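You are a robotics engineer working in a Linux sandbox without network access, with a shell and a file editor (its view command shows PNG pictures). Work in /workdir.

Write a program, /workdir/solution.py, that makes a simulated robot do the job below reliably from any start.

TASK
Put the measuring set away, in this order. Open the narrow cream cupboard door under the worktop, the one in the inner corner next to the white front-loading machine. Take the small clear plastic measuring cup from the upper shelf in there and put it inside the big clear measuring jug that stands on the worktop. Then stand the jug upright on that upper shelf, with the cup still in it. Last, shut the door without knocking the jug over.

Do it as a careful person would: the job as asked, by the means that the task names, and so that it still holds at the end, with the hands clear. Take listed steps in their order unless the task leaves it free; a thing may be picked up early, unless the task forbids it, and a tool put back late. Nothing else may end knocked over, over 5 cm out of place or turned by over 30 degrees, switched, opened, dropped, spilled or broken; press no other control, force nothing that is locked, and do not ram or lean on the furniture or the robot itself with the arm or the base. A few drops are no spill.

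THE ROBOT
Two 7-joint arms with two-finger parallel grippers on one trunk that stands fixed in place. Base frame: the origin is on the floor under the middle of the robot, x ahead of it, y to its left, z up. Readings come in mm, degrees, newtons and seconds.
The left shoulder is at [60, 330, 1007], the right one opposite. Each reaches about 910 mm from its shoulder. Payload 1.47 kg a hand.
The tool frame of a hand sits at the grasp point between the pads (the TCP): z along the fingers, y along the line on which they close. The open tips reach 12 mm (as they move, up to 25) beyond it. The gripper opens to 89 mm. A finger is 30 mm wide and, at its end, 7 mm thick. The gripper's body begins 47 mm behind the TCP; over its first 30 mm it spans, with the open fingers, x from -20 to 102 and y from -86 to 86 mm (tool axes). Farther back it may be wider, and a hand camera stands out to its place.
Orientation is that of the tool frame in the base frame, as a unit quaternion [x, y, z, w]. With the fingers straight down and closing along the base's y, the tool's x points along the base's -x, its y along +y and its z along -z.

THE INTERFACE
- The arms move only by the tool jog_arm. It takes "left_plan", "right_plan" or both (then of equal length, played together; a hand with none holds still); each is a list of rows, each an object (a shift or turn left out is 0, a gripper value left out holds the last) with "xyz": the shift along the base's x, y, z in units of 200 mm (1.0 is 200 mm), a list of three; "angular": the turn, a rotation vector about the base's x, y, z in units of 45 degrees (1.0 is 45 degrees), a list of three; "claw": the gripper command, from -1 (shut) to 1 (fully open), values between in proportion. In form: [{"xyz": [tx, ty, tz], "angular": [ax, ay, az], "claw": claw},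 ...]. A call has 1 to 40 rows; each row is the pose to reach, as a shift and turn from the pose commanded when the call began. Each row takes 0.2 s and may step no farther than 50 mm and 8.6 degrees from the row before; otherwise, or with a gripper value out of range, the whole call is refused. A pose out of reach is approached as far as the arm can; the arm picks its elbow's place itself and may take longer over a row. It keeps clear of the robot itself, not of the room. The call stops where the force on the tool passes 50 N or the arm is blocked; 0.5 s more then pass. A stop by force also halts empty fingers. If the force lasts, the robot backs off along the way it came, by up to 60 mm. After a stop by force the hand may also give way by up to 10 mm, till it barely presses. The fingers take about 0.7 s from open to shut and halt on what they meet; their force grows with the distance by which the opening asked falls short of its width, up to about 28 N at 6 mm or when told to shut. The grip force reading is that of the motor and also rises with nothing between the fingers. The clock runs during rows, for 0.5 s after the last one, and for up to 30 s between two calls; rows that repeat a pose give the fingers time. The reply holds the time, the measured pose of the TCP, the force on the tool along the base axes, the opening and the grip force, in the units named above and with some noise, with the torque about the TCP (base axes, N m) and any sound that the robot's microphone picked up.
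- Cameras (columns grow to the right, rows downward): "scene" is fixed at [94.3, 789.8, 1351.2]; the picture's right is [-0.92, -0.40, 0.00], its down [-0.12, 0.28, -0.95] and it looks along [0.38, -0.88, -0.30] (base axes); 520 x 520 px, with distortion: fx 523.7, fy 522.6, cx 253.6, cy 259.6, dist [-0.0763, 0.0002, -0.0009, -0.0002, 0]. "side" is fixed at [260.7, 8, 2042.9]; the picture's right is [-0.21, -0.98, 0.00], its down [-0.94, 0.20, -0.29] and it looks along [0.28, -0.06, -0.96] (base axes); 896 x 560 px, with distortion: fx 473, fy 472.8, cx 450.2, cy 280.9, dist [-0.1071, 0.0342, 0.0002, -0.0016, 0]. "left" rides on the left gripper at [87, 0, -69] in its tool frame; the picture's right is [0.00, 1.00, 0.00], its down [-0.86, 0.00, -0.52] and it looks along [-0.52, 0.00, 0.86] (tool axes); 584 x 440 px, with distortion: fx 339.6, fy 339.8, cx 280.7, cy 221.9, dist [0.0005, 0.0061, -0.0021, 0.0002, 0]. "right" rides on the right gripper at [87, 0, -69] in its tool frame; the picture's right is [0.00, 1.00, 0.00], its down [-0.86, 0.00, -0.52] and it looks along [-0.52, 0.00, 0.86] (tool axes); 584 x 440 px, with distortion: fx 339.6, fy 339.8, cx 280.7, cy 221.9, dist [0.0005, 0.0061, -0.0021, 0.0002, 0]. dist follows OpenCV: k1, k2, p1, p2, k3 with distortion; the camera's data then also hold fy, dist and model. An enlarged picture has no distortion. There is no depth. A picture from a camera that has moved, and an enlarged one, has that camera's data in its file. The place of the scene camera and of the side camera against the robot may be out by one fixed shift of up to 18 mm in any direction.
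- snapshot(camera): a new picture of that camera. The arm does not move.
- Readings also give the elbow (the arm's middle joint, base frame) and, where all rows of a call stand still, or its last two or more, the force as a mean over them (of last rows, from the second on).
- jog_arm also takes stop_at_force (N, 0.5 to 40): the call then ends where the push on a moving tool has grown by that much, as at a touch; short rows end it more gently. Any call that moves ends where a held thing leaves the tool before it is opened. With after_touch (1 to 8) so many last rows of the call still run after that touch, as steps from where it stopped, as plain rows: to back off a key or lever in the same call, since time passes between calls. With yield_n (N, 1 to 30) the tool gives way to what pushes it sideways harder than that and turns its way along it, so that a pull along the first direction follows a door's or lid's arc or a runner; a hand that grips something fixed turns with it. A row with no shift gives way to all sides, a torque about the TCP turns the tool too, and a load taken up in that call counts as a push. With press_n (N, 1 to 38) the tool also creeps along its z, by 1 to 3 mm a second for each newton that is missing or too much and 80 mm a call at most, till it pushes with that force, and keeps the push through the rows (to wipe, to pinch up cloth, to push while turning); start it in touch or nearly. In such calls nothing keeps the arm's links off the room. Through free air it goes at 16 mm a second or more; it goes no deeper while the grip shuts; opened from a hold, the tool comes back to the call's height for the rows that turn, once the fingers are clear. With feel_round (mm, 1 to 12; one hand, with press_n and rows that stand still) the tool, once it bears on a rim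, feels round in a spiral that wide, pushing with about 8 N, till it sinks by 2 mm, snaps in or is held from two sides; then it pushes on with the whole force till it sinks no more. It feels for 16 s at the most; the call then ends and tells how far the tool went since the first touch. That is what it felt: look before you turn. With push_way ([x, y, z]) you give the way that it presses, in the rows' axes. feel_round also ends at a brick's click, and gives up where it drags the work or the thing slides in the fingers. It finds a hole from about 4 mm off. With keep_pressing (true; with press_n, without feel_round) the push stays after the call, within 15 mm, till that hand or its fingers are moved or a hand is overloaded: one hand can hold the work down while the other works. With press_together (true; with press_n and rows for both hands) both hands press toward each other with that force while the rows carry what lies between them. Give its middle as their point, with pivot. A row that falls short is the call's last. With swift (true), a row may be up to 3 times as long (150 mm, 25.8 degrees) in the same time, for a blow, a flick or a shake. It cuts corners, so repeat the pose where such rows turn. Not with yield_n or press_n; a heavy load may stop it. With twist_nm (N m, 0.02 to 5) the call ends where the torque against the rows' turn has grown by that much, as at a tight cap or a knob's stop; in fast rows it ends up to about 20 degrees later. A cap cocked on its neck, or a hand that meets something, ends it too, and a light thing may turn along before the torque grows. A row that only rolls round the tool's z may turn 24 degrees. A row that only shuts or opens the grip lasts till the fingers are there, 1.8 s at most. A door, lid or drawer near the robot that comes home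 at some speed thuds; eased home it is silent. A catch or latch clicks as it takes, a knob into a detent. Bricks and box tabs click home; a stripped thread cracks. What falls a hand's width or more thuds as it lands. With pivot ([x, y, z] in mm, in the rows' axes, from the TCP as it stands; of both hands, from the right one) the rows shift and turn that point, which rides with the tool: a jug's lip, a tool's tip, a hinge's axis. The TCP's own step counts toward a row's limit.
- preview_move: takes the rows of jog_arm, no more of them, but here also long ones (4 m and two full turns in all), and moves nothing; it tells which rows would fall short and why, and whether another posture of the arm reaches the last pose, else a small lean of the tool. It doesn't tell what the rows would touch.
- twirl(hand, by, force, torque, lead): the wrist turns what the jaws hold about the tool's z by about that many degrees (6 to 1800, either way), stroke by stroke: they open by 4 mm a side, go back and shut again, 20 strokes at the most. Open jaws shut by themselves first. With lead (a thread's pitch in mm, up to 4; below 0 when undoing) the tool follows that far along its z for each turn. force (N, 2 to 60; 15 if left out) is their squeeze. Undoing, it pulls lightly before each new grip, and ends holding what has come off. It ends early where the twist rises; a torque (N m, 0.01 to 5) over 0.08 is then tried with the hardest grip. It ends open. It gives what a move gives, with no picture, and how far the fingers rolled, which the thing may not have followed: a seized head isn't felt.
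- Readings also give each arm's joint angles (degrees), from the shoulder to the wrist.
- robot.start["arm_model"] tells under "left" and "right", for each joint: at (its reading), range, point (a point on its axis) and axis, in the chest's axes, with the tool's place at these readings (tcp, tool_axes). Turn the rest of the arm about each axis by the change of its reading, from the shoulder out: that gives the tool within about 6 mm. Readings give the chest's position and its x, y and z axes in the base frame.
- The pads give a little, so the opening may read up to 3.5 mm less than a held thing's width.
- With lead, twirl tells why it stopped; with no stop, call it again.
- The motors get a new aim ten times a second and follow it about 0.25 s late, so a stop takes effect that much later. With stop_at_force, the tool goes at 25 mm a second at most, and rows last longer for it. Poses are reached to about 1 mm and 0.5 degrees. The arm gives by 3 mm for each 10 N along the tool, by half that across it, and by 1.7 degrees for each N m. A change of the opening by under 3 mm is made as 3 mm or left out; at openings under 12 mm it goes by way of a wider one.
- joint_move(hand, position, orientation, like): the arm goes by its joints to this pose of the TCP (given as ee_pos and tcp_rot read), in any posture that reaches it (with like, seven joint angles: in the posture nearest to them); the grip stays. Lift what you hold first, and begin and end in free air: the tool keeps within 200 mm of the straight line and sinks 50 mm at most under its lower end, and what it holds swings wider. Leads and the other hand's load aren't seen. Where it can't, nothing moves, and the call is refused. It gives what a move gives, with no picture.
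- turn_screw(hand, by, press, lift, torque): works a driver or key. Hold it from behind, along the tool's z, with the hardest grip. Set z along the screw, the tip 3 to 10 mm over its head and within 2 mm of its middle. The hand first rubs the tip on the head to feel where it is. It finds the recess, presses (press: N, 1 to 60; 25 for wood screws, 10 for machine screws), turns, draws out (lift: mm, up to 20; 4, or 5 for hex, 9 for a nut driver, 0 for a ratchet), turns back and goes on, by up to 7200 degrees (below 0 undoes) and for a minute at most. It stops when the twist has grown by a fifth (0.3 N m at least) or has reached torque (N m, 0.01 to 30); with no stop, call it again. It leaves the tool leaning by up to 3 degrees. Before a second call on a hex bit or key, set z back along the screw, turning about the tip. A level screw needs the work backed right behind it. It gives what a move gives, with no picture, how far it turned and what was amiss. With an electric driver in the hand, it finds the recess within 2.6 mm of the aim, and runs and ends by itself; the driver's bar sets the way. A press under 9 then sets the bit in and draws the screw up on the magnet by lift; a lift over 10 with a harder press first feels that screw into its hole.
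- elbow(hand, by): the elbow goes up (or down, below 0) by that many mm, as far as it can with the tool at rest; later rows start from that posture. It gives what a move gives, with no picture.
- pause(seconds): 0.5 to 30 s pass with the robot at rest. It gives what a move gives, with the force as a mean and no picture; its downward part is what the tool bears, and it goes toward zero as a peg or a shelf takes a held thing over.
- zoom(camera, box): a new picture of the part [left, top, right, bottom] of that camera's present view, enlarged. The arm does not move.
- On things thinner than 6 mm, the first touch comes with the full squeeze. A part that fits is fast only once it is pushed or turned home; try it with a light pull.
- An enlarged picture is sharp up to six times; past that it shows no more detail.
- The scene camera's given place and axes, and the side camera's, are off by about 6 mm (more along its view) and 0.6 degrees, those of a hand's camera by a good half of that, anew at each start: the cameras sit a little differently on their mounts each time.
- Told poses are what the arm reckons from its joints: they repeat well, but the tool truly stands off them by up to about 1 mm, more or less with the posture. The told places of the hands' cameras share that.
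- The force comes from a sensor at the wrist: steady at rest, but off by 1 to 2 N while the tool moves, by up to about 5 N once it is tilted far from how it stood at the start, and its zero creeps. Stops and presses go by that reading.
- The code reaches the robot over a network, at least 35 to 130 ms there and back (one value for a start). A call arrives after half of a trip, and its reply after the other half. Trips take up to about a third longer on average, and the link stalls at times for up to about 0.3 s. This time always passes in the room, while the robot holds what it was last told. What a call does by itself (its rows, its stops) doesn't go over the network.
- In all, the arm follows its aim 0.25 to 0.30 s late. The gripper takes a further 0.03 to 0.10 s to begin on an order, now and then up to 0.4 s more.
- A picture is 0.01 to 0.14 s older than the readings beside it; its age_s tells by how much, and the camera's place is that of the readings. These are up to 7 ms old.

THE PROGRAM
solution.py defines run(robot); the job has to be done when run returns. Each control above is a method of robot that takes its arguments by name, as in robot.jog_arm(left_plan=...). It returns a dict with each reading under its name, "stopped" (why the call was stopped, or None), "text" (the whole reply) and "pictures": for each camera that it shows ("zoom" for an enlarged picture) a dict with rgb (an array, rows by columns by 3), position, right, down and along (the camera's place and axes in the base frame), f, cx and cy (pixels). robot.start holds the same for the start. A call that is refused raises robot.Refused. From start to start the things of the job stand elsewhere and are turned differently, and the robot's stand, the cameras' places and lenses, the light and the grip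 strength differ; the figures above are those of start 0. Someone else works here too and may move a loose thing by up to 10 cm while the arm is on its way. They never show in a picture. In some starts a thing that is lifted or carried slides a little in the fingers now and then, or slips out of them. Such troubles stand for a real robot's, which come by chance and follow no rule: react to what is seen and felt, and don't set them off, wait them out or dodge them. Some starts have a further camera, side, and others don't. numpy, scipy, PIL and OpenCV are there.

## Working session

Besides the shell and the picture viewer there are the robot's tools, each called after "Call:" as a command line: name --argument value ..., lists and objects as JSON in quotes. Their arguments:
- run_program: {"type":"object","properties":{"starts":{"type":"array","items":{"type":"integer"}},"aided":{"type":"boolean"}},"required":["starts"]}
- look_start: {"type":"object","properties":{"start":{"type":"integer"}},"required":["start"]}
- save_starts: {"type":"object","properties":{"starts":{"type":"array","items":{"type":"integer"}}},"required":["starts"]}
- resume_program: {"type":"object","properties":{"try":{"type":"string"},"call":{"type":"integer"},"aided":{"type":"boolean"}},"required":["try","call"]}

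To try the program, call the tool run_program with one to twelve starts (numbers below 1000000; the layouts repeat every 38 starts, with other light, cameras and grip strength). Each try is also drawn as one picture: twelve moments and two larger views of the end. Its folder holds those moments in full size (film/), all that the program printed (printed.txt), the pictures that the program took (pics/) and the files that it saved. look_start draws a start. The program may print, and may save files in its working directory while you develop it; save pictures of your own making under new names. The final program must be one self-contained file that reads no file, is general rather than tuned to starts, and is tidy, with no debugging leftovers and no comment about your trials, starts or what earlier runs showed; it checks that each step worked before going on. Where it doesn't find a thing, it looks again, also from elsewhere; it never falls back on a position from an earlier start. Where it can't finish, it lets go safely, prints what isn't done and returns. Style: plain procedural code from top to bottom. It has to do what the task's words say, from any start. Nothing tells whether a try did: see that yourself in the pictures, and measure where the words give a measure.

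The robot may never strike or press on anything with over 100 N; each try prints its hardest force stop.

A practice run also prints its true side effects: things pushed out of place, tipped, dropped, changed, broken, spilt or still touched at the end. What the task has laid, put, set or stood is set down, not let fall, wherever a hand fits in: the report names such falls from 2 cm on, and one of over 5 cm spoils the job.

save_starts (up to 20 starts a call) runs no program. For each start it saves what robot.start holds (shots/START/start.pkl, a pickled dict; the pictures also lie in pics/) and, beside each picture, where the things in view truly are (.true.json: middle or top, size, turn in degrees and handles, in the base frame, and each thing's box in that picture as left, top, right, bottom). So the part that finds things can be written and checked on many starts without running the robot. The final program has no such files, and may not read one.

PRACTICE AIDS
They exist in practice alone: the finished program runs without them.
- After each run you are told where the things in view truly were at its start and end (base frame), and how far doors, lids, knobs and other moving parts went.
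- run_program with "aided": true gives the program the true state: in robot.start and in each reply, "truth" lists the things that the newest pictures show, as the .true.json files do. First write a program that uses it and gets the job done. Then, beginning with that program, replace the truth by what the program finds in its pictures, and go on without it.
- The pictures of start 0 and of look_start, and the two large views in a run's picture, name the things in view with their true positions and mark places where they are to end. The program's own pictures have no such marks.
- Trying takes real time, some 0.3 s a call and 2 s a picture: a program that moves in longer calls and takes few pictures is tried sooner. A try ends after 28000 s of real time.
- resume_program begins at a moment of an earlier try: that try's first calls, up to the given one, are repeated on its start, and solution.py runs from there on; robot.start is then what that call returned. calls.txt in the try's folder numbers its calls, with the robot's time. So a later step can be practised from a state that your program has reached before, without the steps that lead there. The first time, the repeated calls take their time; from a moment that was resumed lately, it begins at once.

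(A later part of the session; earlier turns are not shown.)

```bash
cd /workdir/dev; cat src/45_find.py src/48_things.py
```

```text
# ---------------------------------------------------------------- fitting shapes to pictures

def edges_of(lines):
    """Short edges along the inner ones of lines that lie side by side on a surface, where it bends or ends.

    Each has its two ends and the normals of the two faces that meet in it; a repeated line is a border.
    """
    lines = np.array(np.broadcast_arrays(*lines), float)
    a, b = lines[1:-1, :-1], lines[1:-1, 1:]
    faces = np.array([np.cross(b - a, beside[:, :-1] - a) for beside in (lines[:-2], lines[2:])])
    faces /= np.linalg.norm(faces, axis=-1, keepdims=True) + 1e-9
    return np.stack([a, b, *faces], 2)[np.linalg.norm(faces.sum(0), axis=-1) > 0.05].astype(np.float32)


def dotted(corners, step):
    corners = np.array(corners, float)
    return np.vstack([np.linspace(a, b, 1 + int(np.linalg.norm(b - a) / step), endpoint=False)
                      for a, b in zip(corners, corners[1:])] + [corners[-1]])


def tube_edges(rings):
    """The edges of a surface through the rings, closed at the first one."""
    return np.vstack([edges_of([rings[0].mean(0), *rings, rings[-1]]),
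                      edges_of([rings[:, -2], *rings.swapaxes(0, 1)])])


def shape_of(name, close_by=False):
    """The edges of the cup or the jug; from close by, the jug also shows its floor and both faces of its wall."""
    around = np.linspace(0, 360, 33)
    radii, heights = dotted(PROFILES[name], 20 if name == "jug" else 12).T[:, :, None]
    if name == "cup":
        return tube_edges((spin("z", around) @ shift(radii, 0, heights))[..., :3, 3])
    radii = radii + JUG_SPOUT * (heights / JUG_HEIGHT) ** 6 * np.exp(-((around - 180) / 18) ** 2)
    outer, inner = ((spin("z", around) @ shift(radii + more, 0, heights))[..., :3, 3] for more in (close_by, -3.5))
    x, z, wide, thick = dotted(HANDLE[::-1], 16).T[:, :, None]
    oval = np.linspace(0, 2 * np.pi, 11)
    sections = shift(x, 0, z) @ spin("y", heading_of([np.gradient(z, axis=0), np.gradient(x, axis=0)]))
    edges = [tube_edges(outer), tube_edges((sections @ shift(thick * np.cos(oval), wide * np.sin(oval)))[..., :3, 3])]
    if close_by:
        floor = (spin("z", around) @ shift(47.5, 0, JUG_FLOOR - 1))[:, :3, 3]
        edges += [edges_of([inner[:, -2], *inner.swapaxes(0, 1)]), edges_of([floor.mean(0), floor, floor])]
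    return np.vstack(edges)


def edge_maps(view, tint):
    """At several blurs, for each pixel: the slope of the tint, the lie of any edge, and whether it is unhidden."""
    logs = np.log(cv2.GaussianBlur(view["rgb"].astype(np.float32), (0, 0), 1.1) + 10)
    channels = logs @ np.array([tint, GREYER, (0.2, 0.3, 0.2)], np.float32).T
    slopes = cv2.Sobel(channels, -1, 1, 0) + 1j * cv2.Sobel(channels, -1, 0, 1)
    slopes /= 2.5 * np.median(np.abs(slopes), (0, 1)) + 1e-3
    rising, lie = slopes[..., 0], (slopes[..., 1:] ** 2).sum(-1)
    rising, lie = (part / (1 + cv2.dilate(np.abs(part), np.ones((5, 5)))) for part in (rising, lie))
    maps = np.dstack([rising.real, rising.imag, lie.real, lie.imag, view["unhidden"]]) * view["unhidden"][..., None]
    return [cv2.GaussianBlur(maps.astype(np.float32), (0, 0), blur) for blur in BLURS]


def agreement(view, maps, edges, poses):
    """For each pose of a shape, how many pixels of its outline agree with the picture, are in sight, and there are."""
    in_camera = (np.linalg.inv(view["pose"]) @ poses).astype(np.float32)
    eyes = np.linalg.inv(in_camera)[:, :3, 3]
    solid = sum(np.sign(eyes @ edges[:, face].T - (edges[:, 0] * edges[:, face]).sum(1)) for face in (2, 3))
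    which, edge = np.nonzero(solid)
    to_pixels = view["lens"].astype(np.float32) @ in_camera[:, :3]
    ends = [((to_pixels[:, :, :3] @ edges[:, end].T)[which, :, edge] + to_pixels[which, :, 3]).T for end in (0, 1)]
    ahead = np.minimum(ends[0][2], ends[1][2]) > 40
    a, b = (np.where(ahead, (x + 1j * y) / np.maximum(depth, 40), -9) for x, y, depth in ends)
    length, middle = np.abs(b - a) + 1e-6, (a + b) / 2
    inward = -1j * (b - a) / length * np.sign(solid[which, edge])
    seen = sample(maps, np.transpose([middle.real, middle.imag]).clip(-9, 9999)).T * length
    agreed = ((seen[0] - 1j * seen[1]) * inward + (seen[2] - 1j * seen[3]) * inward ** 2).real
    return np.array([np.bincount(which, part, len(poses)) for part in (agreed, seen[4], length)])


def varied_best(dice, merit, count, radius):
    """The best of the dice; one counts for less with every better one near it."""
    order = np.argsort(-merit)[:800]
    crowd = np.tril(spatial.distance.cdist(dice[order], dice[order]) < radius).sum(1)
    return order[np.argsort(-merit[order] * crowd ** -0.3, kind="stable")[:count]]


def best_fit(job, views, tint, edges, poses_of, ranges):
    """Search the ranges, their middles most, for the numbers whose pose lays a shape best on the pictures.

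    Gives that pose, how well its outline agrees with the pictures, and what share of it is in sight.
    """
    random, maps = job["random"], [edge_maps(view, tint) for view in views]
    dice = 0.5 + random.uniform(-0.5, 0.5, (8000, 1, len(ranges))) * random.uniform(0, 5, (8000, 1, 1)).clip(0, 1)
    for level, blur in enumerate(BLURS):
        for _ in range(8):
            poses = poses_of(*spread(dice.reshape(-1, len(ranges)), *ranges))[:, 0]
            agreed, in_sight, whole = sum(agreement(view, its[level], edges, poses) for view, its in zip(views, maps))
            likely = 1 + 0.15 * np.exp(-35 * ((dice - 0.5) ** 2).sum(2))
            merit = likely * (agreed / (in_sight + 30) ** 0.25 / (whole + 30) ** 0.25).reshape(likely.shape)
            best = dice[np.arange(len(dice)), merit.argmax(1)]
            best = best[varied_best(best, merit.max(1), 96 >> level, blur / 50)]
            best[-1] = 0.5
            size = len(best), 8 << level
            steps = random.normal(size=(*size, len(ranges))) * blur * 10 ** random.uniform(-3.2, -1.4, (*size, 1))
            steps += random.uniform(-0.6, 0.6, steps.shape) * (random.random(steps.shape) < 0.06)
            steps += (random.choice(best, size) - best[:, None]) * random.uniform(-2, 0.6, (*size, 1)).clip(0)
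            steps[:, 0] = 0
            dice = 1 - np.abs(1 - np.abs(best[:, None] + steps))
    best = np.argmax(merit)
    return poses[best], agreed[best] / (in_sight[best] + 30), in_sight[best] / whole[best]


# ---------------------------------------------------------------- finding things

def calibrate_camera(job, side):
    """Find how a hand's camera sits on its mount, by where it sees the open fingers."""
    outline = dotted(FINGER_OUTLINE, 2) + [0, gap_of(job, side) / 2, 0]
    edges = np.vstack([edges_of([line.mean(0), line, line]) for line in (outline, outline * [1, -1, 1])])
    view, tool = as_view(job, side, job["start"]["pictures"][side]), tool_pose(job, side)
    seen, quality, _ = best_fit(job, [view], DARKER, edges, lambda *off: tool @ shift(*off), [(-16, 16)] * 3)
    if quality > 0.5:
        job["cameras"][side] = np.linalg.inv(seen) @ view["pose"]


def fit_room(job, views):
    """Find the room frame by the two edges of the worktop that meet in the inner corner; tells whether both show."""
    line = dotted([(0, -800, 0), (0, 0, 0), (-600, 0, 0)], 20) + [*WORKTOP_CORNER, 0]
    edges = edges_of([line + [inward, inward, z] for inward, z in
                      ((50, WORKTOP), (0, WORKTOP), (0, WORKTOP_UNDERSIDE), (50, WORKTOP_UNDERSIDE))])
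    room, quality, _ = best_fit(job, views, YELLOWER, edges, lambda x, y, turn: shift(x, y) @ spin("z", turn),
                                [(300, 1300), (-800, 800), (-120, 60)])
    marks = apply(room, np.array([(0, -150, 0), (-150, 0, 0)]) + [*WORKTOP_CORNER, WORKTOP])
    found = quality > 0.8 and sum(sample(view["unhidden"], project(view, marks)) for view in views).all()
    if found:
        set_room(job, room)
    return found


def find_room(job):
    """Find the corner with the hands' cameras; if need be, from higher up and turned to either side."""
    for side in SIDES:
        calibrate_camera(job, side)
    if fit_room(job, [hand_view(job, side, job["start"]["pictures"][side]) for side in SIDES]):
        return True
    for turn in (20, -40, 60):
        for side in SIDES:
            glide(job, side, shift(z=15) @ tool_pose(job, side) @ spin("z", turn))
        if fit_room(job, [snapshot(job, side) for side in SIDES]):
            return True
    return False


def refine_room(job, side):
    """Correct the room frame, across the line of sight, by the dark gap beside the shut door seen from close by."""
    line = dotted([(0, -DOOR_WIDTH - 1.5, DOOR_TOP - 30), (0, -DOOR_WIDTH - 1.5, DOOR_TOP - 160)], 8)
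    edges, view = edges_of([line + [0, aside, 0] for aside in (1.2, 1.2, -1.2, -1.2)]), snapshot(job, side)
    x, y = spin("z", heading_of(line[0] - view["pose"][:3, 3]))[:2, 1]
    off, quality, _ = best_fit(job, [view], DARKER, edges, lambda by: shift(by * x, by * y), [(-16, 16)])
    if quality > 0.5:
        set_room(job, job["room"] @ off)


def find_plant(job, view):
    """Note where the pot plant stands, by the green of its leaves."""
    red, green, blue = cv2.blur(view["rgb"], (3, 3)).astype(float).transpose(2, 0, 1)
    leaves = ((green > red) & (green > 1.35 * blue + 5)).astype(np.float32) * view["unhidden"]
    places = shift(*np.mgrid[0:640:5, -900:300:5], WORKTOP + 165)[..., :3, 3]
    cover = cv2.GaussianBlur(sample(leaves, project(view, places)), (0, 0), 10)
    if cover.max() > 0.2:
        job["things"]["plant"] = shift(*places.reshape(-1, 3)[cover.argmax(), :2], WORKTOP)


def in_cupboard(pose):
    return pose[2, 3] < WORKTOP_UNDERSIDE


def fit_standing(job, view, name, guess, leeway):
    """The cup or the jug, upright on the guess's level and within leeway (x, y) of it; and whether it clearly shows."""
    tint, enough = (GREYER, 0.4) if name == "jug" else (UNTINTED, 0.26) if in_cupboard(guess) else (YELLOWER, 0.48)
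    ranges = [(-reach, reach) for reach in leeway] + [(-190, 190)] * (name == "jug")
    pose, quality, share = best_fit(job, [view], tint, shape_of(name),
                                    lambda x, y, turn=0: shift(x, y) @ guess @ spin("z", turn), ranges)
    return pose, quality * min(share / 0.7, 1) ** 0.5 > enough


def locate(job, side, name, guess=None, leeway=(125, 125)):
    """Look from here for the cup or the jug, near a guess or else near its last place; tells whether it was found."""
    view = snapshot(job, side)
    pose, found = fit_standing(job, view, name, job["things"][name] if guess is None else guess, leeway)
    height = POSTS[name][0][2]
    closer = zoom_on(job, side, view, pose[:3, 3] + [0, 0, height / 2], 0.9 * height)
    if closer:
        pose, found = fit_standing(job, closer, name, pose, (50, 50))
    if found:
        job["things"][name] = pose
    job["sure"][name] = found
    return found


def search(job, name, level, scatter):
    """Look over the whole worktop or shelf for a thing, from a place picked with some scatter."""
    middle, leeway, distances, yaws, pitches, rolls = LOOKOUTS[level]
    off = job["random"].uniform(-scatter, scatter, 4)
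    side, _ = reach(job, look_task, (*(middle + off[:2] * leeway / 2), level + 50), distances,
                    yaws + 12 * off[2:3], pitches + 10 * off[3:], rolls)
    if side is None:
        return
    if level == WORKTOP and not scatter:
        find_plant(job, snapshot(job, side))
    locate(job, side, name, shift(*middle, level), leeway)


def know(job, name):
    """Make sure of where the cup or the jug stands, searching first on the level where it was last."""
    low = in_cupboard(job["things"][name]) if name in job["things"] else name == "cup"
    likely, other = (SHELF, WORKTOP) if low else (WORKTOP, SHELF)
    for level, scatter in ((likely, 0), (likely, 0.6), (likely, 1), (other, 0), (likely, 1), (other, 1), (likely, 1)):
        if not job["sure"][name] and (level == WORKTOP or job["door"] > AJAR):
            search(job, name, level, scatter)
    return job["sure"][name]


def survey(job):
    """Find the room and the jug; until the jug is found, keep off the worktop."""
    job["unseen"] = [((-30, -800, WORKTOP), (600, 150, WORKTOP + 235))]
    found = find_room(job) and know(job, "jug")
    job["unseen"] = []
    return found


def cup_on_fingers(job, side):
    """Whether the cup hangs on the spread fingers, which their opening doesn't tell."""
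    pads, from_pads = tool_pose(job, side) @ shift(z=10), shift(z=-10) @ np.linalg.inv(job["held"][1])
    _, quality, _ = best_fit(job, [snapshot(job, side)], YELLOWER, shape_of("cup"), lambda x, z, sag, skew:
                             pads @ shift(x, 0, z) @ spin("y", sag) @ spin("x", skew) @ from_pads,
                             [(-8, 8), (-12, 12), (-15, 15), (-4, 4)])
    if quality < 0.62:
        lose_hold(job, side)
    return job["held"] is not None


def slippage(grasp, other):
    """How far the jug's foot or mouth lies apart between two grasps."""
    ends = apply(np.linalg.inv([grasp, other]), np.array([[0, 0, 0], [0, 0, JUG_HEIGHT]]))
    return np.linalg.norm(ends[0] - ends[1], axis=1).max()


def measure_grasp(job, side):
    """If the jug hangs by its handle, see how it sits in the fingers now, and note whether that shows clearly."""
    if job["held"] is None or job["held"][0] != "jug" or gap_of(job, side) < 15:
        return
    before, tool = job["held"][1], tool_pose(job, side)
    (out, _, up), pitch = (before @ shift(z=10))[:3, 3], heading_of(-before[[0, 2], 2])
    pose, quality, _ = best_fit(
        job, [snapshot(job, side)], GREYER, shape_of("jug", close_by=True), lambda x, z, sag, twist, skew:
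        tool @ shift(z=10) @ np.linalg.inv(shift((out + x).clip(70, 108), 0, (up + z).clip(20, 140)) @ aim(180 + twist, pitch + sag, skew)),
        [(-25, 25), (-95, 95), (-60, 60), (-5, 5), (-4, 4)])
    grasp = np.linalg.inv(pose) @ tool
    if quality > 0.46:
        job["held"] = "jug", grasp
    job["sure"]["jug"] = quality > 0.46 or slippage(grasp, before) < SLIP
```

```bash
cd /workdir/dev; cat src/50_door.py src/60_ways.py
```

```text
# ---------------------------------------------------------------- the door

def widest_door(job):
    """How far the door can open before it comes near the robot's trunk."""
    angles = np.arange(30, DOOR_WIDEST + 1)
    edge = apply(job["room"] @ spin("z", -angles), np.array([[0, -DOOR_WIDTH, 710], [DOOR_THICKNESS, -DOOR_WIDTH, 710]]))
    clear = np.minimum.accumulate(box_distance(edge.T, TRUNK).min(0)) > 12
    return float(angles[clear].max(initial=30))


def knob_task(job, dice, end):
    """Come up to the knob, draw the door to the angle end, and back off."""
    around, lean, skew = spread(dice, (-200, 200), (-42, 42), (-12, 12))
    door = np.concatenate([np.full(3, job["door"]), np.linspace(job["door"], end, 7), np.full(2, end)])
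    back = np.array([66, 44, 22] + [0] * 7 + [18, 36]) + 14
    ways = spin("z", -door) @ shift(*KNOB) @ spin("x", around) @ aim(skew, lean) @ shift(z=-back)
    return make_task(ways, 56, 3, -(np.abs(lean) / 6 + np.abs(skew) / 3), door=door, busy=("door",))


def pushing_poses(door, face, radius, height, turn):
    """Poses of shut fingers that just touch the door's outer (face -1) or inner (face 1) side at these angles."""
    local = spin("z", door) @ turn
    tip = tip_reach(0)
    corners = apply(local, np.array([[x, y, z] for x in (-15, 15) for y in (-7, 7) for z in np.linspace(-45, 0, 10)]))
    nearest = np.where(corners[..., 2] + height[..., None] < DOOR_TOP + 3, face * corners[..., 0], 1e3).min(-1)
    return (spin("z", -door) @ shift(DOOR_THICKNESS * (face > 0) - face * nearest, -radius, height) @ local
            @ shift(z=-tip))


def widen_task(job, dice, end):
    """Dip the fingers behind the top of the door, sweep it to the angle end, and lift them out."""
    yaw, follow_door, pitch, roll, radius = spread(dice, (-180, 180), (0, 1), (55, 90), (-180, 180), (270, 335))
    sweep = np.linspace(job["door"] - 5, end, 12)
    hand = np.concatenate([np.full(3, sweep[0]), sweep, np.full(4, end - 3)])
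    door = np.maximum(np.maximum.accumulate(hand), job["door"])
    lift = np.array([90, 60, 30] + [0] * 13 + [30, 60, 90])
    turn = aim(yaw - follow_door * (hand - end), pitch, roll)
    ways = shift(z=lift) @ pushing_poses(hand, 1, radius, np.full(1, DOOR_TOP - 24), turn)
    return make_task(ways, 0, 3, pitch / 8, door=door, busy=("door",))


def shut_task(job, dice, end):
    """Dip the fingers before the door, push it to the angle end, and back off."""
    yaw, last_yaw, pitch, last_pitch, roll, radius, drop = spread(
        dice, (-90, 90), (-60, 60), (35, 90), (15, 50 if end < 10 else 90), (-180, 180), (200, 275), (40, 90))
    part = np.concatenate([np.zeros(3), np.linspace(0, 1, 16), np.ones(2)])
    hand = job["door"] + 5 + part * (end - job["door"] - 5) + np.array([0] * 19 + [6, 12])
    door = np.minimum(np.minimum.accumulate(hand), job["door"])
    lift = np.array([90, 60, 30] + [0] * 18)
    turn = aim(yaw + part * (last_yaw - yaw), pitch + part * (last_pitch - pitch), roll)
    height = DOOR_TOP - 26 - part * (drop - 26) * (end < 10)
    ways = shift(z=lift) @ pushing_poses(hand, -1, radius, height, turn)
    liking = radius / 10 - np.abs(last_yaw) / 6 - np.abs(last_yaw - yaw) / 20
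    return make_task(ways, 0, 18, liking, door=door, busy=("door",))


def crack_door(job):
    """Draw the door ajar by its knob."""
    side, way = reach(job, knob_task, AJAR)
    if side is None:
        return False
    if job["door"] == 0:
        refine_room(job, side)
    glide(job, side, way[:3])
    glide(job, side, way[3], stop_at_force=10)
    gripped = abs(set_gap(job, side, 0) - KNOB_WIDTH) < 6
    if gripped:
        begin = tool_pose(job, side)
        glide(job, side, way[4:10] @ np.linalg.inv(way[3]) @ begin, 10)
        gripped = gap_of(job, side) > KNOB_WIDTH / 2
        job["door"] -= difference(begin, tool_pose(job, side))[1][2]
    set_gap(job, side, 56)
    glide(job, side, tool_pose(job, side) @ shift(z=-36))
    return gripped


def widen_door(job):
    side, way = reach(job, widen_task, widest_door(job))
    if side is None:
        return False
    swept = glide(job, side, way[:4], 20) and glide(job, side, way[4:15], 14)
    job["door"] = widest_door(job)
    glide(job, side, way[15:])
    return swept


def push_door_shut(job, force):
    """Push the door until it stops; tells whether it stopped where it is shut."""
    side, way = reach(job, shut_task, 0.0)
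    if side is None:
        return False
    touched = (glide(job, side, way[:4], 20) and glide(job, side, way[4:17], 16)
               and not glide(job, side, [way[17], way[18], shift(x=14) @ way[18]], 4, stop_at_force=force))
    short = way[18, 0, 3] - tool_pose(job, side)[0, 3]
    shut = touched and short < 7
    job["door"] = 0.0 if shut else np.degrees(np.arcsin(np.clip(short / -way[18, 1, 3], 0, 0.94)))
    glide(job, side, shift(x=-45) @ tool_pose(job, side))
    if shut:
        park(job, side)
    return shut


def open_door(job):
    return any(crack_door(job) for _ in range(3)) and any(widen_door(job) for _ in range(3))


def shut_door(job):
    return any(push_door_shut(job, force) for force in (10, 22, 36))


# ---------------------------------------------------------------- ways of handling the cup and the jug

def rim_grasp(around, heading, pitch):
    """The tool in the jug's frame, pinching the wall so many degrees from the handle; heading is 90 or -90."""
    sine, cosine = np.sin(np.radians(pitch)), np.cos(np.radians(pitch))
    depth = np.minimum(47 * sine - 20 * cosine - 3, 20)
    return (spin("z", around) @ shift(JUG_RIM - 3 - 3 * cosine, 0, JUG_HEIGHT - depth) @ spin("y", JUG_TAPER)
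            @ aim(heading, pitch))


def handle_grasp(pitch, height, depth):
    """The tool in the jug's frame, gripping the handle from behind, depth mm beyond the TCP."""
    return shift(HANDLE[-1, 0] + 2, 0, height) @ aim(180, pitch) @ shift(z=-depth)


def from_above(poses, height):
    return shift(z=np.linspace(height, 0, 4)) @ poses


def from_outside(dice, ways):
    """The ways, each led up to from the mouth of the cupboard."""
    before, aside, rise, turn = spread(dice[:, -4:], (20, 150), (-0.8, 0.8), (0, 0.5), (-35, 35))
    part = np.linspace(1, 0, LEAD_IN, endpoint=False)
    x, y, z = ways[:, :1, :3, 3].transpose(2, 0, 1)
    out = part * np.maximum(x + before, 10)
    lead = shift(x - out, y + aside * out, z + rise * out) @ spin("z", turn * out / 250) @ shift(-x, -y, -z) @ ways[:, :1]
    return np.concatenate([lead, ways], 1)


def jug_task(job, dice, grasps):
    """Come down on the jug, from a little behind, in one of the grasps; the steeper the better."""
    chosen = grasps[(dice[:, 0] * 0.9999 * len(grasps)).astype(int)]
    grips = job["things"]["jug"] @ chosen[:, None]
    back = -np.array([50, 25, 0, 0]) * grips[..., :2, 2].transpose(2, 0, 1)
    return make_task(shift(*back) @ from_above(grips, 90), JUG_GAP, 3, -30 * (chosen[:, 2, 2] + 0.5), busy=("jug",))


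def cover_task(job, dice, grasp, slack):
    """Lower the held jug, mouth down, over the cup, draw the cup to the handy spot in it and lift it off.

    Over a cup that stands against a wall, the rim comes down at a steep slant and so wedges it off the wall.
    """
    cup, goal, walls = job["things"]["cup"][:3, 3], job["handy spot"][:3, 3], WALLS + [JUG_RIM + 2, -JUG_RIM - 2]
    aside = abs(cup[1] - cup[1].clip(*walls))
    wedging = aside > CUP_PLAY
    yaw, last_yaw, high_tilt, low_tilt, short = spread(
        dice, (-30, 50), (-30, 55), (28, 45) if wedging else (-25, 20), (-5, 25), (0, max(CUP_PLAY ** 2 - aside ** 2, 0) ** 0.5))
    toward = (goal - cup) / np.linalg.norm(goal - cup)
    part = np.concatenate([np.zeros(3), np.linspace(0, 1, 8), np.ones(3)])
    places = cup + part[:, None] * (goal - cup) + np.array([0] * 4 + [40] * 7 + [22] * 3)[:, None] * toward
    height = np.array([90, 48, 26] + [16] * 9 + [52, 92])
    tilt = np.where((16 < height) & (height < 50), high_tilt, low_tilt) if wedging else low_tilt + (high_tilt - low_tilt) * (height - 16) / 76
    ahead = JUG_RIM * np.cos(np.radians(tilt)) if wedging else JUG_RIM - (short + (90 - height) ** 2 / 550) * (part == 0)
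    mouths = (shift(*places.T) @ spin("z", yaw + part * (last_yaw - yaw))
              @ shift(ahead, 0, height) @ spin("y", tilt) @ shift(-JUG_RIM))
    hold = spin("y", 180) @ shift(z=-JUG_HEIGHT) @ grasp
    mouths = from_outside(dice, mouths @ hold) @ np.linalg.inv(hold)
    spare = np.minimum(np.linalg.norm(mouths[..., :2, 3] - mouths[:, LEAD_IN + 1, None, :2, 3], axis=-1) / 6, 20)
    mouths[..., 1, 3] = mouths[..., 1, 3].clip(walls[0] + spare, walls[1] - spare)
    liking = -(np.abs(last_yaw - yaw) + np.abs(low_tilt - 8)) / 10
    liking += 2 * high_tilt - np.abs(yaw) if wedging else -np.abs(high_tilt - 5) / 5 - short ** 2 / 25
    deepest = np.abs(np.arange(mouths.shape[1]) - LEAD_IN - 1.5) < 3
    return make_task(mouths @ hold, HANDLE_WIDTH, LEAD_IN + 3, liking,
                     load_balls("jug", grasp) - [0, 0, 0, 16], busy=("cup", "jug"), slack=slack * deepest)


def cup_side_task(job, dice, cup):
    """Reach into the cupboard and put the fingers round the cup; the last bit goes straight down."""
    yaw, pitch, slope = spread(dice, (-35, 50), (12, 50), (0, 40))
    grips = shift(*cup[:3, 3]) @ shift(z=[68, 68, 68, 54]) @ aim(yaw, pitch) @ shift(z=-3)
    ways = aim(yaw, slope) @ shift(z=[-85, -42, 0, 0]) @ np.linalg.inv(aim(yaw, slope)) @ grips
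    return make_task(from_outside(dice, ways), CUP_GAP, LEAD_IN + 3, busy=("cup",))


def inner_grasp(yaw):
    """The tool in the cup's frame, with the finger tips in its mouth."""
    return shift(z=CUP_HEIGHT + 7) @ aim(yaw, 90)


def cup_top_task(job, dice):
    """Dip the shut fingers into the cup."""
    yaw, = spread(dice, (-200, 200))
    return make_task(from_above(job["things"]["cup"] @ inner_grasp(yaw), 66), 0, 3, busy=("cup",))


def into_jug_task(job, dice):
    """Lower the hand with the cup into the middle of the jug, best spread along its spout; high up it may lean."""
    yaw, toward, lean = spread(dice, (-200, 200), (-200, 200), (0, 20))
    leaning = spin("z", toward) @ spin("y", lean * [1, 0.6, 0.2, 0, 0]) @ spin("z", -toward)
    heights = JUG_FLOOR + np.array([172, 120, 70, 35, 0])
    ways = job["things"]["jug"] @ shift(-2, 0, heights + CUP_HEIGHT) @ leaning @ shift(z=-CUP_HEIGHT) @ inner_grasp(yaw)
    return make_task(ways, SPREAD_GAP, 4, -25 * np.abs(np.cos(np.radians(yaw))) - lean / 3, busy=("jug",))


def shelf_task(job, dice, grasp):
    """Carry the held jug into the cupboard and lower it on the shelf."""
    x, y, yaw = spread(dice, (135, 260), (-260, -110), (-35, 55))
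    jugs = shift(x, y, SHELF) @ spin("z", yaw + 180)
    return make_task(from_outside(dice, from_above(jugs @ grasp, 63)), JUG_GAP, LEAD_IN + 3,
                     np.minimum(x, 180) / 4 - np.abs(y + 185) / 10, load_balls("jug", grasp, 15), busy=("jug", "cup"))


def worktop_task(job, dice, grasp, name, wish=None):
    """Lower a thing on the worktop, handy for the working arm, clear of other things and near a wished pose."""
    x, y, yaw = spread(dice, (42 if name == "jug" else 30, 260), (-720, 60), (-200, 200))
    stands, places = shift(x, y, WORKTOP) @ spin("z", yaw), np.hstack([x, y])
    away = np.linalg.norm(places - job["arms"][job["worker"]]["points"][0, :2], axis=1)
    liking = -((away - 520) / 15) ** 2 - np.abs(places - [110, -250]) @ [1 / 8, 1 / 20]
    for other, pose in job["things"].items():
        if other != name:
            liking -= np.maximum(POSTS[other][0][1] + 130 - np.linalg.norm(places - pose[:2, 3], axis=1), 0) / 2
    if wish is not None:
        liking -= unlikeness(stands[:, 0], wish)
    return make_task(from_above(stands @ grasp, 75), CUP_GAP, 3, liking, load_balls(name, grasp, 15), busy=(name,))


def unlikeness(a, b):
    move, turn = difference(a, b)
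    return np.linalg.norm(move, axis=-1) / 4 + np.linalg.norm(turn, axis=-1)
```

```bash
cd /workdir/dev; cat src/70_steps.py src/80_run.py
```

```text
# ---------------------------------------------------------------- handling

def aimed_anew(job, side, name, task, way):
    """Look at a thing once more; the way corrected for where it stands now, or None if that won't do."""
    planned = job["things"][name]
    if not locate(job, side, name):
        return None
    corrected = job["things"][name] @ np.linalg.inv(planned) @ way
    near = np.linalg.norm(difference(way[-1], corrected[-1])[0]) < 35
    return corrected if near and still_fits(job, side, task, corrected) else None


def still_fits(job, side, task, way):
    whole, task = np.concatenate([between(tool_pose(job, side), way[0], 8, 2), way]), {**task, "slack": np.max(task["slack"])}
    return task_margins(job, side, task, whole[None], joints_of(job, side))[0] > LEAST - 4


def carry(job, side, tolerance, maker, *details):
    """Bring the held thing to the beginning of a task; its way, made up for any sag in the grip, or None.

    Where the arm can't make up for all of the sag, up to tolerance degrees of it are left.
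    """
    measure_grasp(job, side)
    for attempt in range(5):
        held = name, planned = job["held"]
        task = options(job, side, maker, planned, *details)
        way = reach_with(job, side, task)
        if not still_held(job, side) or way is None and holds_as(job, side, held):
            break
        if way is not None and (job["sure"][name] or attempt > 1 and maker is worktop_task):
            grasp = job["held"][1]
            task["load"] = maker(job, np.zeros((1, DICE)), grasp, *details)["load"]
            for assumed in [grasp, *between(grasp, planned, 6, 3)][:1 + tolerance // 3]:
                corrected = way @ np.linalg.inv(planned) @ assumed
                if still_fits(job, side, task, corrected[:-1]):
                    return corrected
    return None


def grip(job, side, name, gap):
    """Shut the fingers on a thing, or spread shut ones in it; tells whether they met it where they should."""
    if set_gap(job, side, 0 if gap else SPREAD_GAP) < (33 if gap == CUP_GAP else 3):
        return False
    if name == "cup":
        return True
    seen, clearly = fit_standing(job, snapshot(job, side), name, job["things"][name], (100, 100))
    return not clearly or np.linalg.norm(difference(seen, job["things"][name])[0]) < 15


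def pick(job, side, name, task):
    """Grip a thing and lift it; tells whether it is in the hand."""
    park(job, SIDES[side == "left"])
    way = reach_with(job, side, task)
    if way is None:
        return False
    last = aimed_anew(job, side, name, task, way[-4:]) if glide(job, side, way[:-3]) else None
    if last is not None:
        arrived = glide(job, side, last[0]) and glide(job, side, last[1:], stop_at_force=4)
        if arrived and grip(job, side, name, task["gap"]):
            job["holder"], job["held"] = side, (name, np.linalg.inv(job["things"].pop(name)) @ last[-1])
        else:
            job["sure"][name] = False
            set_gap(job, side, task["gap"])
        retreat(job, side, last, 12)
    if len(way) > 4:
        retreat(job, side, way[:-3])
    return still_held(job, side)


def opening_for(job, side):
    """The gap at which the held thing comes free."""
    return JUG_GAP if job["held"][0] == "jug" else CUP_GAP if gap_of(job, side) > SPREAD_GAP + 5 else 0


def lower(job, side, way):
    """Carry the held thing along the way until it stands, let go and draw back; tells whether that was done."""
    if not glide(job, side, way[:-3], 20, stop_at_force=8) or not still_held(job, side):
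        retreat(job, side, way)
        return False
    glide(job, side, [*way[-3:], shift(z=-22) @ way[-1]], 5, stop_at_force=7 if job["held"][0] == "jug" else 2.5)
    arrived = still_held(job, side) and np.linalg.norm(difference(tool_pose(job, side), way[-1])[0]) < 35
    if arrived:
        set_gap(job, side, opening_for(job, side))
        (name, grasp), job["held"] = job["held"], None
        stands = way[-1] @ np.linalg.inv(grasp)
        job["things"][name] = shift(*stands[:3, 3]) @ spin("z", heading_of(stands[:, 0]))
    retreat(job, side, way)
    return arrived


def cover_and_draw(job, side):
    """With the jug in the hand, cover the cup and draw it to the handy spot."""
    way = carry(job, side, 0, cover_task, 0)
    if way is None and still_held(job, side):
        way = carry(job, side, 0, cover_task, LEAST)
    if way is None:
        return
    job["sure"]["cup"] = False
    if (glide(job, side, way[:LEAD_IN + 1], 12, stop_at_force=8)
            and glide(job, side, way[LEAD_IN + 1:LEAD_IN + 4], 5, stop_at_force=5)):
        if not glide(job, side, way[LEAD_IN + 4:], 8, stop_at_force=8):
            glide(job, side, shift(z=70) @ tool_pose(job, side), 8, stop_at_force=8)
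        job["things"]["cup"] = job["handy spot"]
    else:
        retreat(job, side, way[:LEAD_IN + 4], 12)


def look_closely_at_cup(job, side):
    """Find the cup anew, from nearer by and in line with the middle of the doorway."""
    cup = job["things"]["cup"][:3, 3] + [0, 0, CUP_HEIGHT / 2]
    yaws = heading_of(cup - [-60, WALLS.mean() - 30, 0]) + np.array([-12, 12])
    if reach_with(job, side, options(job, side, look_task, cup, (230, 420), yaws, (25, 60))) is not None:
        locate(job, side, "cup")
    return job["sure"]["cup"]


def set_aside(job, side, wish=None):
    """Stand the held thing on the worktop; tells whether it stands there."""
    name = job["held"][0]
    way = carry(job, side, 15, worktop_task, name, wish)
    return way is not None and lower(job, side, way) and locate(job, side, name)


def cup_is_in_jug(job):
    return np.linalg.norm(difference(job["things"]["cup"], job["things"]["jug"])[0]) < 40


def restage_jug(job, wish=None):
    """Move the jug to where the working arm can do more with it."""
    grasps = rim_grasp(*(part.ravel() for part in np.meshgrid(np.r_[-110:-49:10, 50:111:10], (-90, 90), np.r_[40:91:10])))
    job["turning over"] = False
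    for side in sorted(SIDES, key=lambda s: s != job["worker"]):
        task = options_alone(job, side, jug_task, grasps)
        if task:
            job["restaged"] += pick(job, side, "jug", task) and set_aside(job, side, wish)
            break
    if job["held"] is None:
        park(job, SIDES[job["worker"] == "left"])


def leading_on(job, task, held, next_task):
    """The task of taking a thing, cut down to postures from which a route leads on to the next one; or None."""
    if not task or not next_task:
        return None
    side, others = job["worker"], {name: pose for name, pose in job["things"].items() if name != held[0]}
    apart = spatial.distance.cdist(task["begins"][:, 4:], next_task["begins"][:, 4:], "cityblock")
    merits = merits_of(task) + (merits_of(next_task) - np.maximum(apart - 100, 0) / 4).max(1)
    for _ in range(3):
        posture = task["begins"][np.argmax(merits)]
        alike = np.abs(task["begins"] - posture)[:, 3:].max(1) < 25
        holding = {**job, "held": held, "travel gap": 20, "things": others,
                   "reading": {**job["reading"], side + "_joint angles": posture}}
        if merits.max() > -1e3 and plan_route(holding, side, next_task):
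            return {**task, **{key: task[key][alike] for key in ("ways", "liking", "begins", "room")}}
        merits[alike] = -1e3
    return None


def handle_choices(job, holds, maker, *details):
    """Of the holds on the handle, those that let the worker do a task: each grasp with its options."""
    choices = [(grasp, options(job, job["worker"], maker, grasp, *details)) for grasp in handle_grasp(*np.transpose(holds))]
    return [choice for choice in choices if choice[1]]


def take_jug_for(job, choices, turning_over):
    """Take the jug for one of the choices (grasp, task); tells whether it is held. It may be turned round instead."""
    side, job["turning over"] = job["worker"], turning_over
    choices = sorted(choices, key=lambda choice: -merits_of(choice[1]).max())
    good = [choice for choice in choices if choice[1]["room"].max() > 0.7 * min(choices[0][1]["room"].max(), AMPLE)]
    for grasp, task in choices if job["restaged"] > 2 else good:
        take = leading_on(job, options(job, side, jug_task, grasp[None]), ("jug", grasp), task)
        if take:
            return pick(job, side, "jug", take)
    for grasp, task in choices:
        take = leading_on(job, options(job, side, worktop_task, grasp, "jug"), ("jug", grasp), task)
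        if take:
            restage_jug(job, take["ways"][np.argmax(merits_of(take)), -1] @ np.linalg.inv(grasp))
            break
    return False


def choose_worker(job):
    """The arm that reaches the shelf best does the handling; note where it best takes the cup."""
    spots = [(side, shift(x, y, SHELF)) for side in SIDES for x in (90, 125, 160) for y in (-240, -175)]
    merits = [merits_of(options_alone(job, side, cup_side_task, spot)).max()
              - np.linalg.norm(difference(spot, job["things"]["cup"])[0]) / 10 for side, spot in spots]
    job["worker"], job["handy spot"] = spots[np.argmax(merits)]
    park(job, SIDES[job["worker"] == "left"])


def draw_cup_near(job, holds, slack):
    """Borrow the jug to draw the cup to where the fingers get round it; False if it doesn't reach in these holds."""
    side, choices = job["worker"], handle_choices(job, holds, cover_task, slack)
    if choices and look_closely_at_cup(job, side) and take_jug_for(job, choices, True):
        cover_and_draw(job, side)
        if still_held(job, side):
            set_aside(job, side)
    job["turning over"] = False
    return bool(choices)


def fetch_cup(job):
    """Take the cup from the shelf and stand it on the worktop; False if it is out of all reach."""
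    side, cup = job["worker"], job["things"]["cup"]
    task = options(job, side, cup_side_task, cup)
    if merits_of(task).max() < 2.4 * LEAST and draw_cup_near(job, DRAWING_HOLDS, -LEAST / 2):
        return True
    if not task:
        return draw_cup_near(job, DRAWING_HOLDS + [FINGERTIP_HOLD], LEAST)
    held = "cup", np.linalg.inv(cup) @ task["ways"][np.argmax(task["room"]), -1]
    if pick(job, side, "cup", leading_on(job, task, held, options(job, side, worktop_task, held[1], "cup"))):
        set_aside(job, side)
    return True


def lower_cup_into_jug(job):
    """Take the cup from the worktop on the spread fingers and stand it in the jug."""
    side = job["worker"]
    if not (pick(job, side, "cup", options_alone(job, side, cup_top_task)) and cup_on_fingers(job, side)):
        return
    for _ in range(3):
        task = options(job, side, into_jug_task)
        way = reach_with(job, side, task)
        way = None if way is None else aimed_anew(job, side, "jug", task, way)
        if way is not None and lower(job, side, way):
            locate(job, side, "cup")
        if not (still_held(job, side) and job["sure"]["jug"]):
            break
    if still_held(job, side):
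        set_aside(job, side)


def nest_cup(job):
    """Bring the cup from the shelf into the jug."""
    for _ in range(14):
        if job["held"] is not None or not (know(job, "jug") and know(job, "cup")):
            return False
        if job["worker"] is None:
            choose_worker(job)
        if cup_is_in_jug(job):
            del job["things"]["cup"]
            return True
        if in_cupboard(job["things"]["cup"]):
            if not fetch_cup(job):
                return False
        elif options_alone(job, job["worker"], into_jug_task):
            lower_cup_into_jug(job)
        else:
            restage_jug(job)
    return False


def shelve_jug(job):
    """Stand the jug on the upper shelf."""
    side, choices = job["worker"], handle_choices(job, SHELVING_HOLDS, shelf_task)
    for _ in range(6 if choices else 0):
        if job["held"] is not None or not know(job, "jug"):
            return False
        if take_jug_for(job, choices, False):
            way = carry(job, side, 15, shelf_task)
            if way is not None and lower(job, side, way):
                return (locate(job, side, "jug") or know(job, "jug")) and in_cupboard(job["things"]["jug"])
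            if still_held(job, side):
                set_aside(job, side)
    return False


# ---------------------------------------------------------------- the job

def let_go(job):
    """Stand on the worktop whatever a hand still holds, or at least lay it there."""
    side = job["holder"]
    for _ in range(2):
        if job["held"] is not None:
            set_aside(job, side)
    if job["held"] is not None and tool_pose(job, side)[0, 3] > 40:
        above = tool_pose(job, side)
        if not glide(job, side, shift(z=-200) @ above, 5, stop_at_force=7):
            set_gap(job, side, opening_for(job, side))
        glide(job, side, above, 12)


def worked(job, step):
    try:
        return step(job)
    except job["robot"].Refused as refusal:
        print("The robot refused a call:", refusal)
        return False


def run(robot):
    job = {
        "robot": robot, "start": robot.start, "reading": robot.start, "random": np.random.default_rng(0),
        "room": np.eye(4), "base": np.eye(4), "cameras": {side: CAMERA for side in SIDES}, "door": 0.0,
        "things": {}, "sure": {"cup": False, "jug": False}, "unseen": [],
        "held": None, "holder": None, "turning over": False, "travel gap": WIDE_OPEN,
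        "worker": None, "parked": set(), "restaged": 0,
        "stock": {}, "trodden": {side: [robot.start[side + "_joint angles"]] for side in SIDES},
    }
    steps = [(survey, "find the cupboard and the jug"), (open_door, "open the door"), (nest_cup, "put the cup into the jug"),
             (shelve_jug, "stand the jug on the shelf"), (shut_door, "shut the door")]
    while steps and worked(job, steps[0][0]):
        steps.pop(0)
    if steps:
        worked(job, let_go)
        print("Not done:", "; ".join(words for _, words in steps))
```

```bash
cd /workdir/dev; cat spy.py digest.py lg.sh fs.py ed.py build.sh; cat wv.py; ls ../runs | tail -30
```

```text
"""Development only: logs calls, plans and fits of main.py."""
import os
os.environ['OMP_NUM_THREADS']='1'
import sys,time,pickle,numpy as np,cv2,traceback
import main as M, harness, data, sim, vis
np.set_printoptions(precision=1,suppress=True,linewidth=200)
def wrap(name,f):
    o=getattr(M,name);o=getattr(o,'orig',o)
    def g(*a,**k): return f(o,*a,**k)
    g.orig=o;g.__name__=name;setattr(M,name,g)
KEY={'jug':'measuring jug','cup':'egg water measure'}
def true_line(job,name):
    t=job['robot'].T.get(KEY[name])
    if not t: return ''
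    c=M.apply(job['base'],np.array([t['centre']],float))[0];s=''
    if name=='jug':
        h=M.apply(job['base'],np.array(t['handles'],float))[0];a=M.heading_of(h-c);c=c-15.2*M.spin('z',a)[:3,0];s=f'yaw {a:.0f}'
    return f"| true {c[:2]} z {t['foot_top_z'][0]} {s} tilt {t['tilt']}"
def install():
    def best_fit(o,job,views,tint,edges,poses_of,ranges):
        r=o(job,views,tint,edges,poses_of,ranges);rb=job['robot'];rb.job=job;fr=sys._getframe(2);who=fr.f_code.co_name;name=fr.f_locals.get('name','')
        if who!='calibrate_camera':
            v=views[0];print(f'   FIT[{rb.n}] {who} {name} {r[0][:3,3]} yaw {M.heading_of(r[0][:,0]):.0f} tilt {np.degrees(np.arccos(r[0][2,2].clip(-1,1))):.0f} q {r[1]:.2f} share {r[2]:.2f}',true_line(job,name) if name else '')
            cv2.imwrite(f'f{rb.n:03d}.jpg',data.label(data.draw(v,edges,r[0]),f'{rb.n} {who} {r[1]:.2f}'))
            pickle.dump({**v,'truth':dict(rb.T),'room':job['room'],'fit':r,'name':name,'held':job['held'],'belief':dict(job['things']),'guess':fr.f_locals.get('guess'),'ranges':ranges,'tint':tint,'tool':fr.f_locals.get('tool')},open(f'w{rb.n:03d}_{who}.pkl','wb'))
        return r
    wrap('best_fit',best_fit)
    def measure(o,job,side):
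        h=job['held'];n=job['robot'].n;o(job,side)
        if job['robot'].n>n:
            import wv;T=M.tool_pose(job,side);g=np.linalg.inv(wv.held_truth(job['robot'].T[KEY['jug']],job['base'],T))@T
            print(f"   GRASP[{n+1}] moved {M.slippage(h[1],job['held'][1]):.0f} error {M.slippage(g,job['held'][1]):.0f} sure {job['sure']['jug']} true pads {(g@M.shift(z=10))[:3,3]} pitch {M.heading_of(-g[[0,2],2]):.0f}")
    wrap('measure_grasp',measure)
    def plan(o,job,side,task):
        t=time.time();r=o(job,side,task);print('   route',side,len(task['room']),r and sim.route_least(job,side,r),round(time.time()-t,1));return r
    wrap('plan_route',plan)
    def options(o,job,side,maker,*d):
        t=time.time();r=o(job,side,maker,*d);print('   options',side,maker.__name__,r and (len(r['room']),round(r['room'].max())),round(time.time()-t,1));return r
    wrap('options',options)
    def step(o,job,*a):
        n=o.__name__;job['robot'].job=job
        if n in('nest_cup','shelve_jug','shut_door','open_door','fetch_cup','lower_cup_into_jug','cover_and_draw'):
            pickle.dump({k:v for k,v in job.items() if k not in('robot','stock')},open(f"job{job['robot'].n:03d}_{n}.pkl",'wb'))
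        print('>>',n,*[x for x in a if isinstance(x,(str,float,int))]);r=o(job,*a);print('<<',n,r);return r
    for n in 'survey search open_door nest_cup shelve_jug shut_door fetch_cup draw_cup_near cover_and_draw restage_jug set_aside pick lower lower_cup_into_jug lose_hold let_go grip'.split():
        if hasattr(M,n): wrap(n,step)
def go(robot,f=None):
    install();t=time.time();rb=harness.Log(robot)
    try: (f or M.run)(rb)
    except Exception: print('CRASH',traceback.format_exc())
    print('END real',round(time.time()-t),'clock',rb.job and rb.job['reading']['clock']);print(' '*3000)
"""digest.py RUNPREFIX: step sequence and anomalies of spy logs"""
import sys,glob,re,numpy as np
AB={'search':'S','restage_jug':'RJ','pick':'p','set_aside':'a','cover_and_draw':'COV','lower_cup_into_jug':'NEST','shelve_jug':'SHELF','shut_door':'SHUT','open_door':'OPEN','lose_hold':'LOST','let_go':'LETGO'}
def nums(s): return np.array(re.findall(r'-?\d+\.?\d*',s),float)
for pre in sys.argv[1:]:
  for d in sorted(glob.glob(f'/workdir/runs/{pre}*'),key=lambda d:int(d.split('start')[1])):
    L=open(d+'/printed.txt').read().split('\n');seq=[];odd=[]
    for l in L:
        w=l.split()
        if l.startswith('>>') and w[1] in AB: seq.append(AB[w[1]]+(w[3][0] if w[1]=='pick' else w[2][0] if w[1]=='search' else ''))
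        if l.startswith('<<') and w[-1]=='False': seq.append('!'+w[1])
        m=re.match(r'\s+FIT\[(\d+)\] (\w+) (\w*) ?\[(.*?)\] yaw (\S+) tilt (\S+) q (\S+) share (\S+)(?: \| true \[(.*?)\] z (\S+) (?:yaw (\S+))? ?tilt (\S+))?',l)
        if m:
            n,who,name,p,yaw,tilt,q,sh,tp,tz,tyaw,tt=m.groups();q=float(q)
            if who=='fit_standing' and tp:
                e=nums(p)[:2]-nums(tp);thr=.4 if name=='jug' else .26 if nums(p)[2]<800 else .48
                dy=(float(yaw)-float(tyaw)+180)%360-180 if tyaw else 0
                if np.linalg.norm(e)>10 or q*min(float(sh)/.7,1)**.5<thr*1.15 or abs(dy)>5 or float(tt)>3: odd.append(f'[{n}]{name}@{nums(p)[2]:.0f} e{np.round(e).astype(int)} dy{dy:.0f} q{q} s{sh} tt{tt}')
            if who=='cup_on_fingers' and q<.72: odd.append(f'[{n}]held cup q{q}')
            if who=='refine_room' and (q<.8 or abs(nums(p)[1])>6): odd.append(f'refine {nums(p)[1]} q{q}')
            if who=='fit_room' and q<1: odd.append(f'room q{q}')
        if 'GRASP' in l and (float(w[2])>9 or float(w[4])>8 or w[6]=='False'): odd.append(f'G{w[0][5:]}m{w[2]} e{w[4]} q{q}'+' UNSURE'*(w[6]=='False'))
        if 'route' in l and 'None' in l: odd.append('noroute')
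        if 'heard' in l.lower() and 'click' not in l or 'CRASH' in l or 'Not done' in l or ('STOP' in l and 'as was asked' not in l): odd.append(l.strip()[:8]+'..'+l.strip()[-110:])
        if l.startswith('END'): seq.append(l[4:])
    print(d.split('/')[-1],' '.join(seq))
    if odd: print('     ',' | '.join(odd))
#!/bin/bash
grep -v "snapshot\|\] zoom\|\] elbow\|^ *$" /workdir/runs/$1/printed.txt | sed "s/jog_arm {'right_plan': //; s/jog_arm {'left_plan': /L/; s/'stop_at_force'/f/; s/  */ /g" | cut -c1-${W:-150}
"""fs.py RUN n n n: tile the overlays"""
import sys,cv2,show
ims=[cv2.imread(f'/workdir/runs/{sys.argv[1]}/f{int(n):03d}.jpg') for n in sys.argv[2:]]
show.tile(ims,3 if len(ims)>4 else 2,'/workdir/dev/m1.png',.9)
"""put(file, text): replace the top-level functions defined in text; drop(file, names); sub(file, old, new)"""
import re,subprocess
def span(s,name):
    m=re.search(r'^def '+name+r'\(',s,re.M)
    if not m: return None
    n=re.search(r'^(def |# ----|[A-Z_]+[ ,])',s[m.end():],re.M)
    return m.start(),(m.end()+n.start() if n else len(s))
def path(f):
    import glob;return glob.glob('/workdir/dev/src/'+f+'*')[0]
def put(f,text,after=None):
    p=path(f);s=open(p).read();last=after
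    for part in re.split(r'^(?=def )',text,flags=re.M)[1:]:
        name=re.match(r'def (\w+)',part).group(1);part=part.rstrip()+'\n\n\n';sp=span(s,name)
        if sp is None: e=span(s,last)[1] if last else len(s);sp=(e,e)
        s=s[:sp[0]]+part+s[sp[1]:];last=name
    open(p,'w').write(s);build()
def drop(f,*names):
    p=path(f);s=open(p).read()
    for n in names: a,b=span(s,n);s=s[:a]+s[b:]
    open(p,'w').write(s);build()
def sub(f,old,new):
    p=path(f);s=open(p).read();assert old in s,old;open(p,'w').write(s.replace(old,new));build()
def build(): subprocess.run('/workdir/dev/build.sh')
#!/bin/bash
cat /workdir/dev/src/*.py > /workdir/dev/main.py
"""Saved views of spy runs, with the camera also reckoned from the tool's reading."""
import os
os.environ['OMP_NUM_THREADS']='1'
import pickle,numpy as np,main as M,glob,re
np.set_printoptions(precision=2,suppress=True,linewidth=200)
def truth(w,name):
    t=w['truth'].get({'jug':'measuring jug','cup':'egg water measure'}[name]);b=np.linalg.inv(w['room'])
    if not t or t['tilt']>1: return None
    c=M.apply(b,np.array([t['centre']],float))[0];a=0
    if name=='jug': h=M.apply(b,np.array(t['handles'],float))[0];a=M.heading_of(h-c);c=c-15.2*M.spin('z',a)[:3,0]
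    return M.shift(c[0],c[1],t['foot_top_z'][0])@M.spin('z',a)
def told(j,h):
    p=j['start']['pictures'][h];X=M.shift(*p['position']);X[:3,:3]=np.transpose([p[k] for k in('right','down','along')]);return j['base']@X
def views(pat,who='fit_standing'):
  for d in sorted(glob.glob('/workdir/runs/'+pat)):
    js=sorted(glob.glob(d+'/job*open_door.pkl'))
    if not js: continue
    j=pickle.load(open(js[0],'rb'));j['reading']=j['start'];C={h:np.linalg.inv(M.tool_pose(j,h))@told(j,h) for h in M.SIDES}
    P={};last={}
    for l in open(d+'/printed.txt'):
        m=re.match(r'  \[(\d+)\] (\w+) (\{.*?\})',l)
        if not m: continue
        h='left' if 'left' in m[3] else 'right';p=re.search(r' p \[(.*?)\]',l)
        if p: last[h]=np.array(p[1].split(),float)
        elif h in last: P[int(m[1])]=h,last[h],m[2]
    for f in sorted(glob.glob(d+f'/w*{who}.pkl')):
        n=int(f.split('/w')[-1][:3])
        if n not in P: continue
        w=pickle.load(open(f,'rb'));h,p,kind=P[n];K=j['mounts'][h]@C[h] if 'mounts' in j else j['cameras'][h];T=w['pose']@np.linalg.inv(K)
        w['off']=T[:3,3]-p;T[:3,3]=p;w['rigid']=T@K;w['side']=h;w['kind']=kind;w['run']=d.split('/')[-1];w['n']=n;w['T']=T;w['C']=C[h]
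        yield w
def held_truth(t,base,tool):
    c,h=M.apply(base,np.array([t['centre'],t['handles'][0]],float));u=(h-c)/np.linalg.norm(h-c);y=tool[:3,1]-u*(u@tool[:3,1]);y/=np.linalg.norm(y)
    best=None
    for s in (1,-1):
        X=np.eye(4);X[:3,:3]=np.c_[u,s*y,np.cross(u,s*y)];X[:3,3]=(c+h)/2;X=X@M.spin('y',np.degrees(np.arctan2(6.9,79.7)))@M.shift(-55.05,0,-76.05)
        e=abs(np.degrees(np.arccos(X[2,2]))-t['tilt'])
        if best is None or e<best[0]: best=e,X
    return best[1]
def held_views(pat):
    for w in views(pat,'fit_held'):
        if w['held'][0]=='jug':
            w['X']=held_truth(w['truth']['measuring jug'],np.linalg.inv(w['room']),w['tool']);w['pose']=w['rigid'];yield w
028_start26
028_start3
028_start37
028_start6
028_start7
028_start8
029_start100
029_start101
029_start103
029_start104
029_start108
029_start78
029_start90
029_start92
029_start94
029_start95
029_start96
029_start99
030_start108
030_start40
030_start47
030_start57
030_start67
030_start68
030_start69
030_start70
030_start71
030_start72
030_start73
030_start74
```

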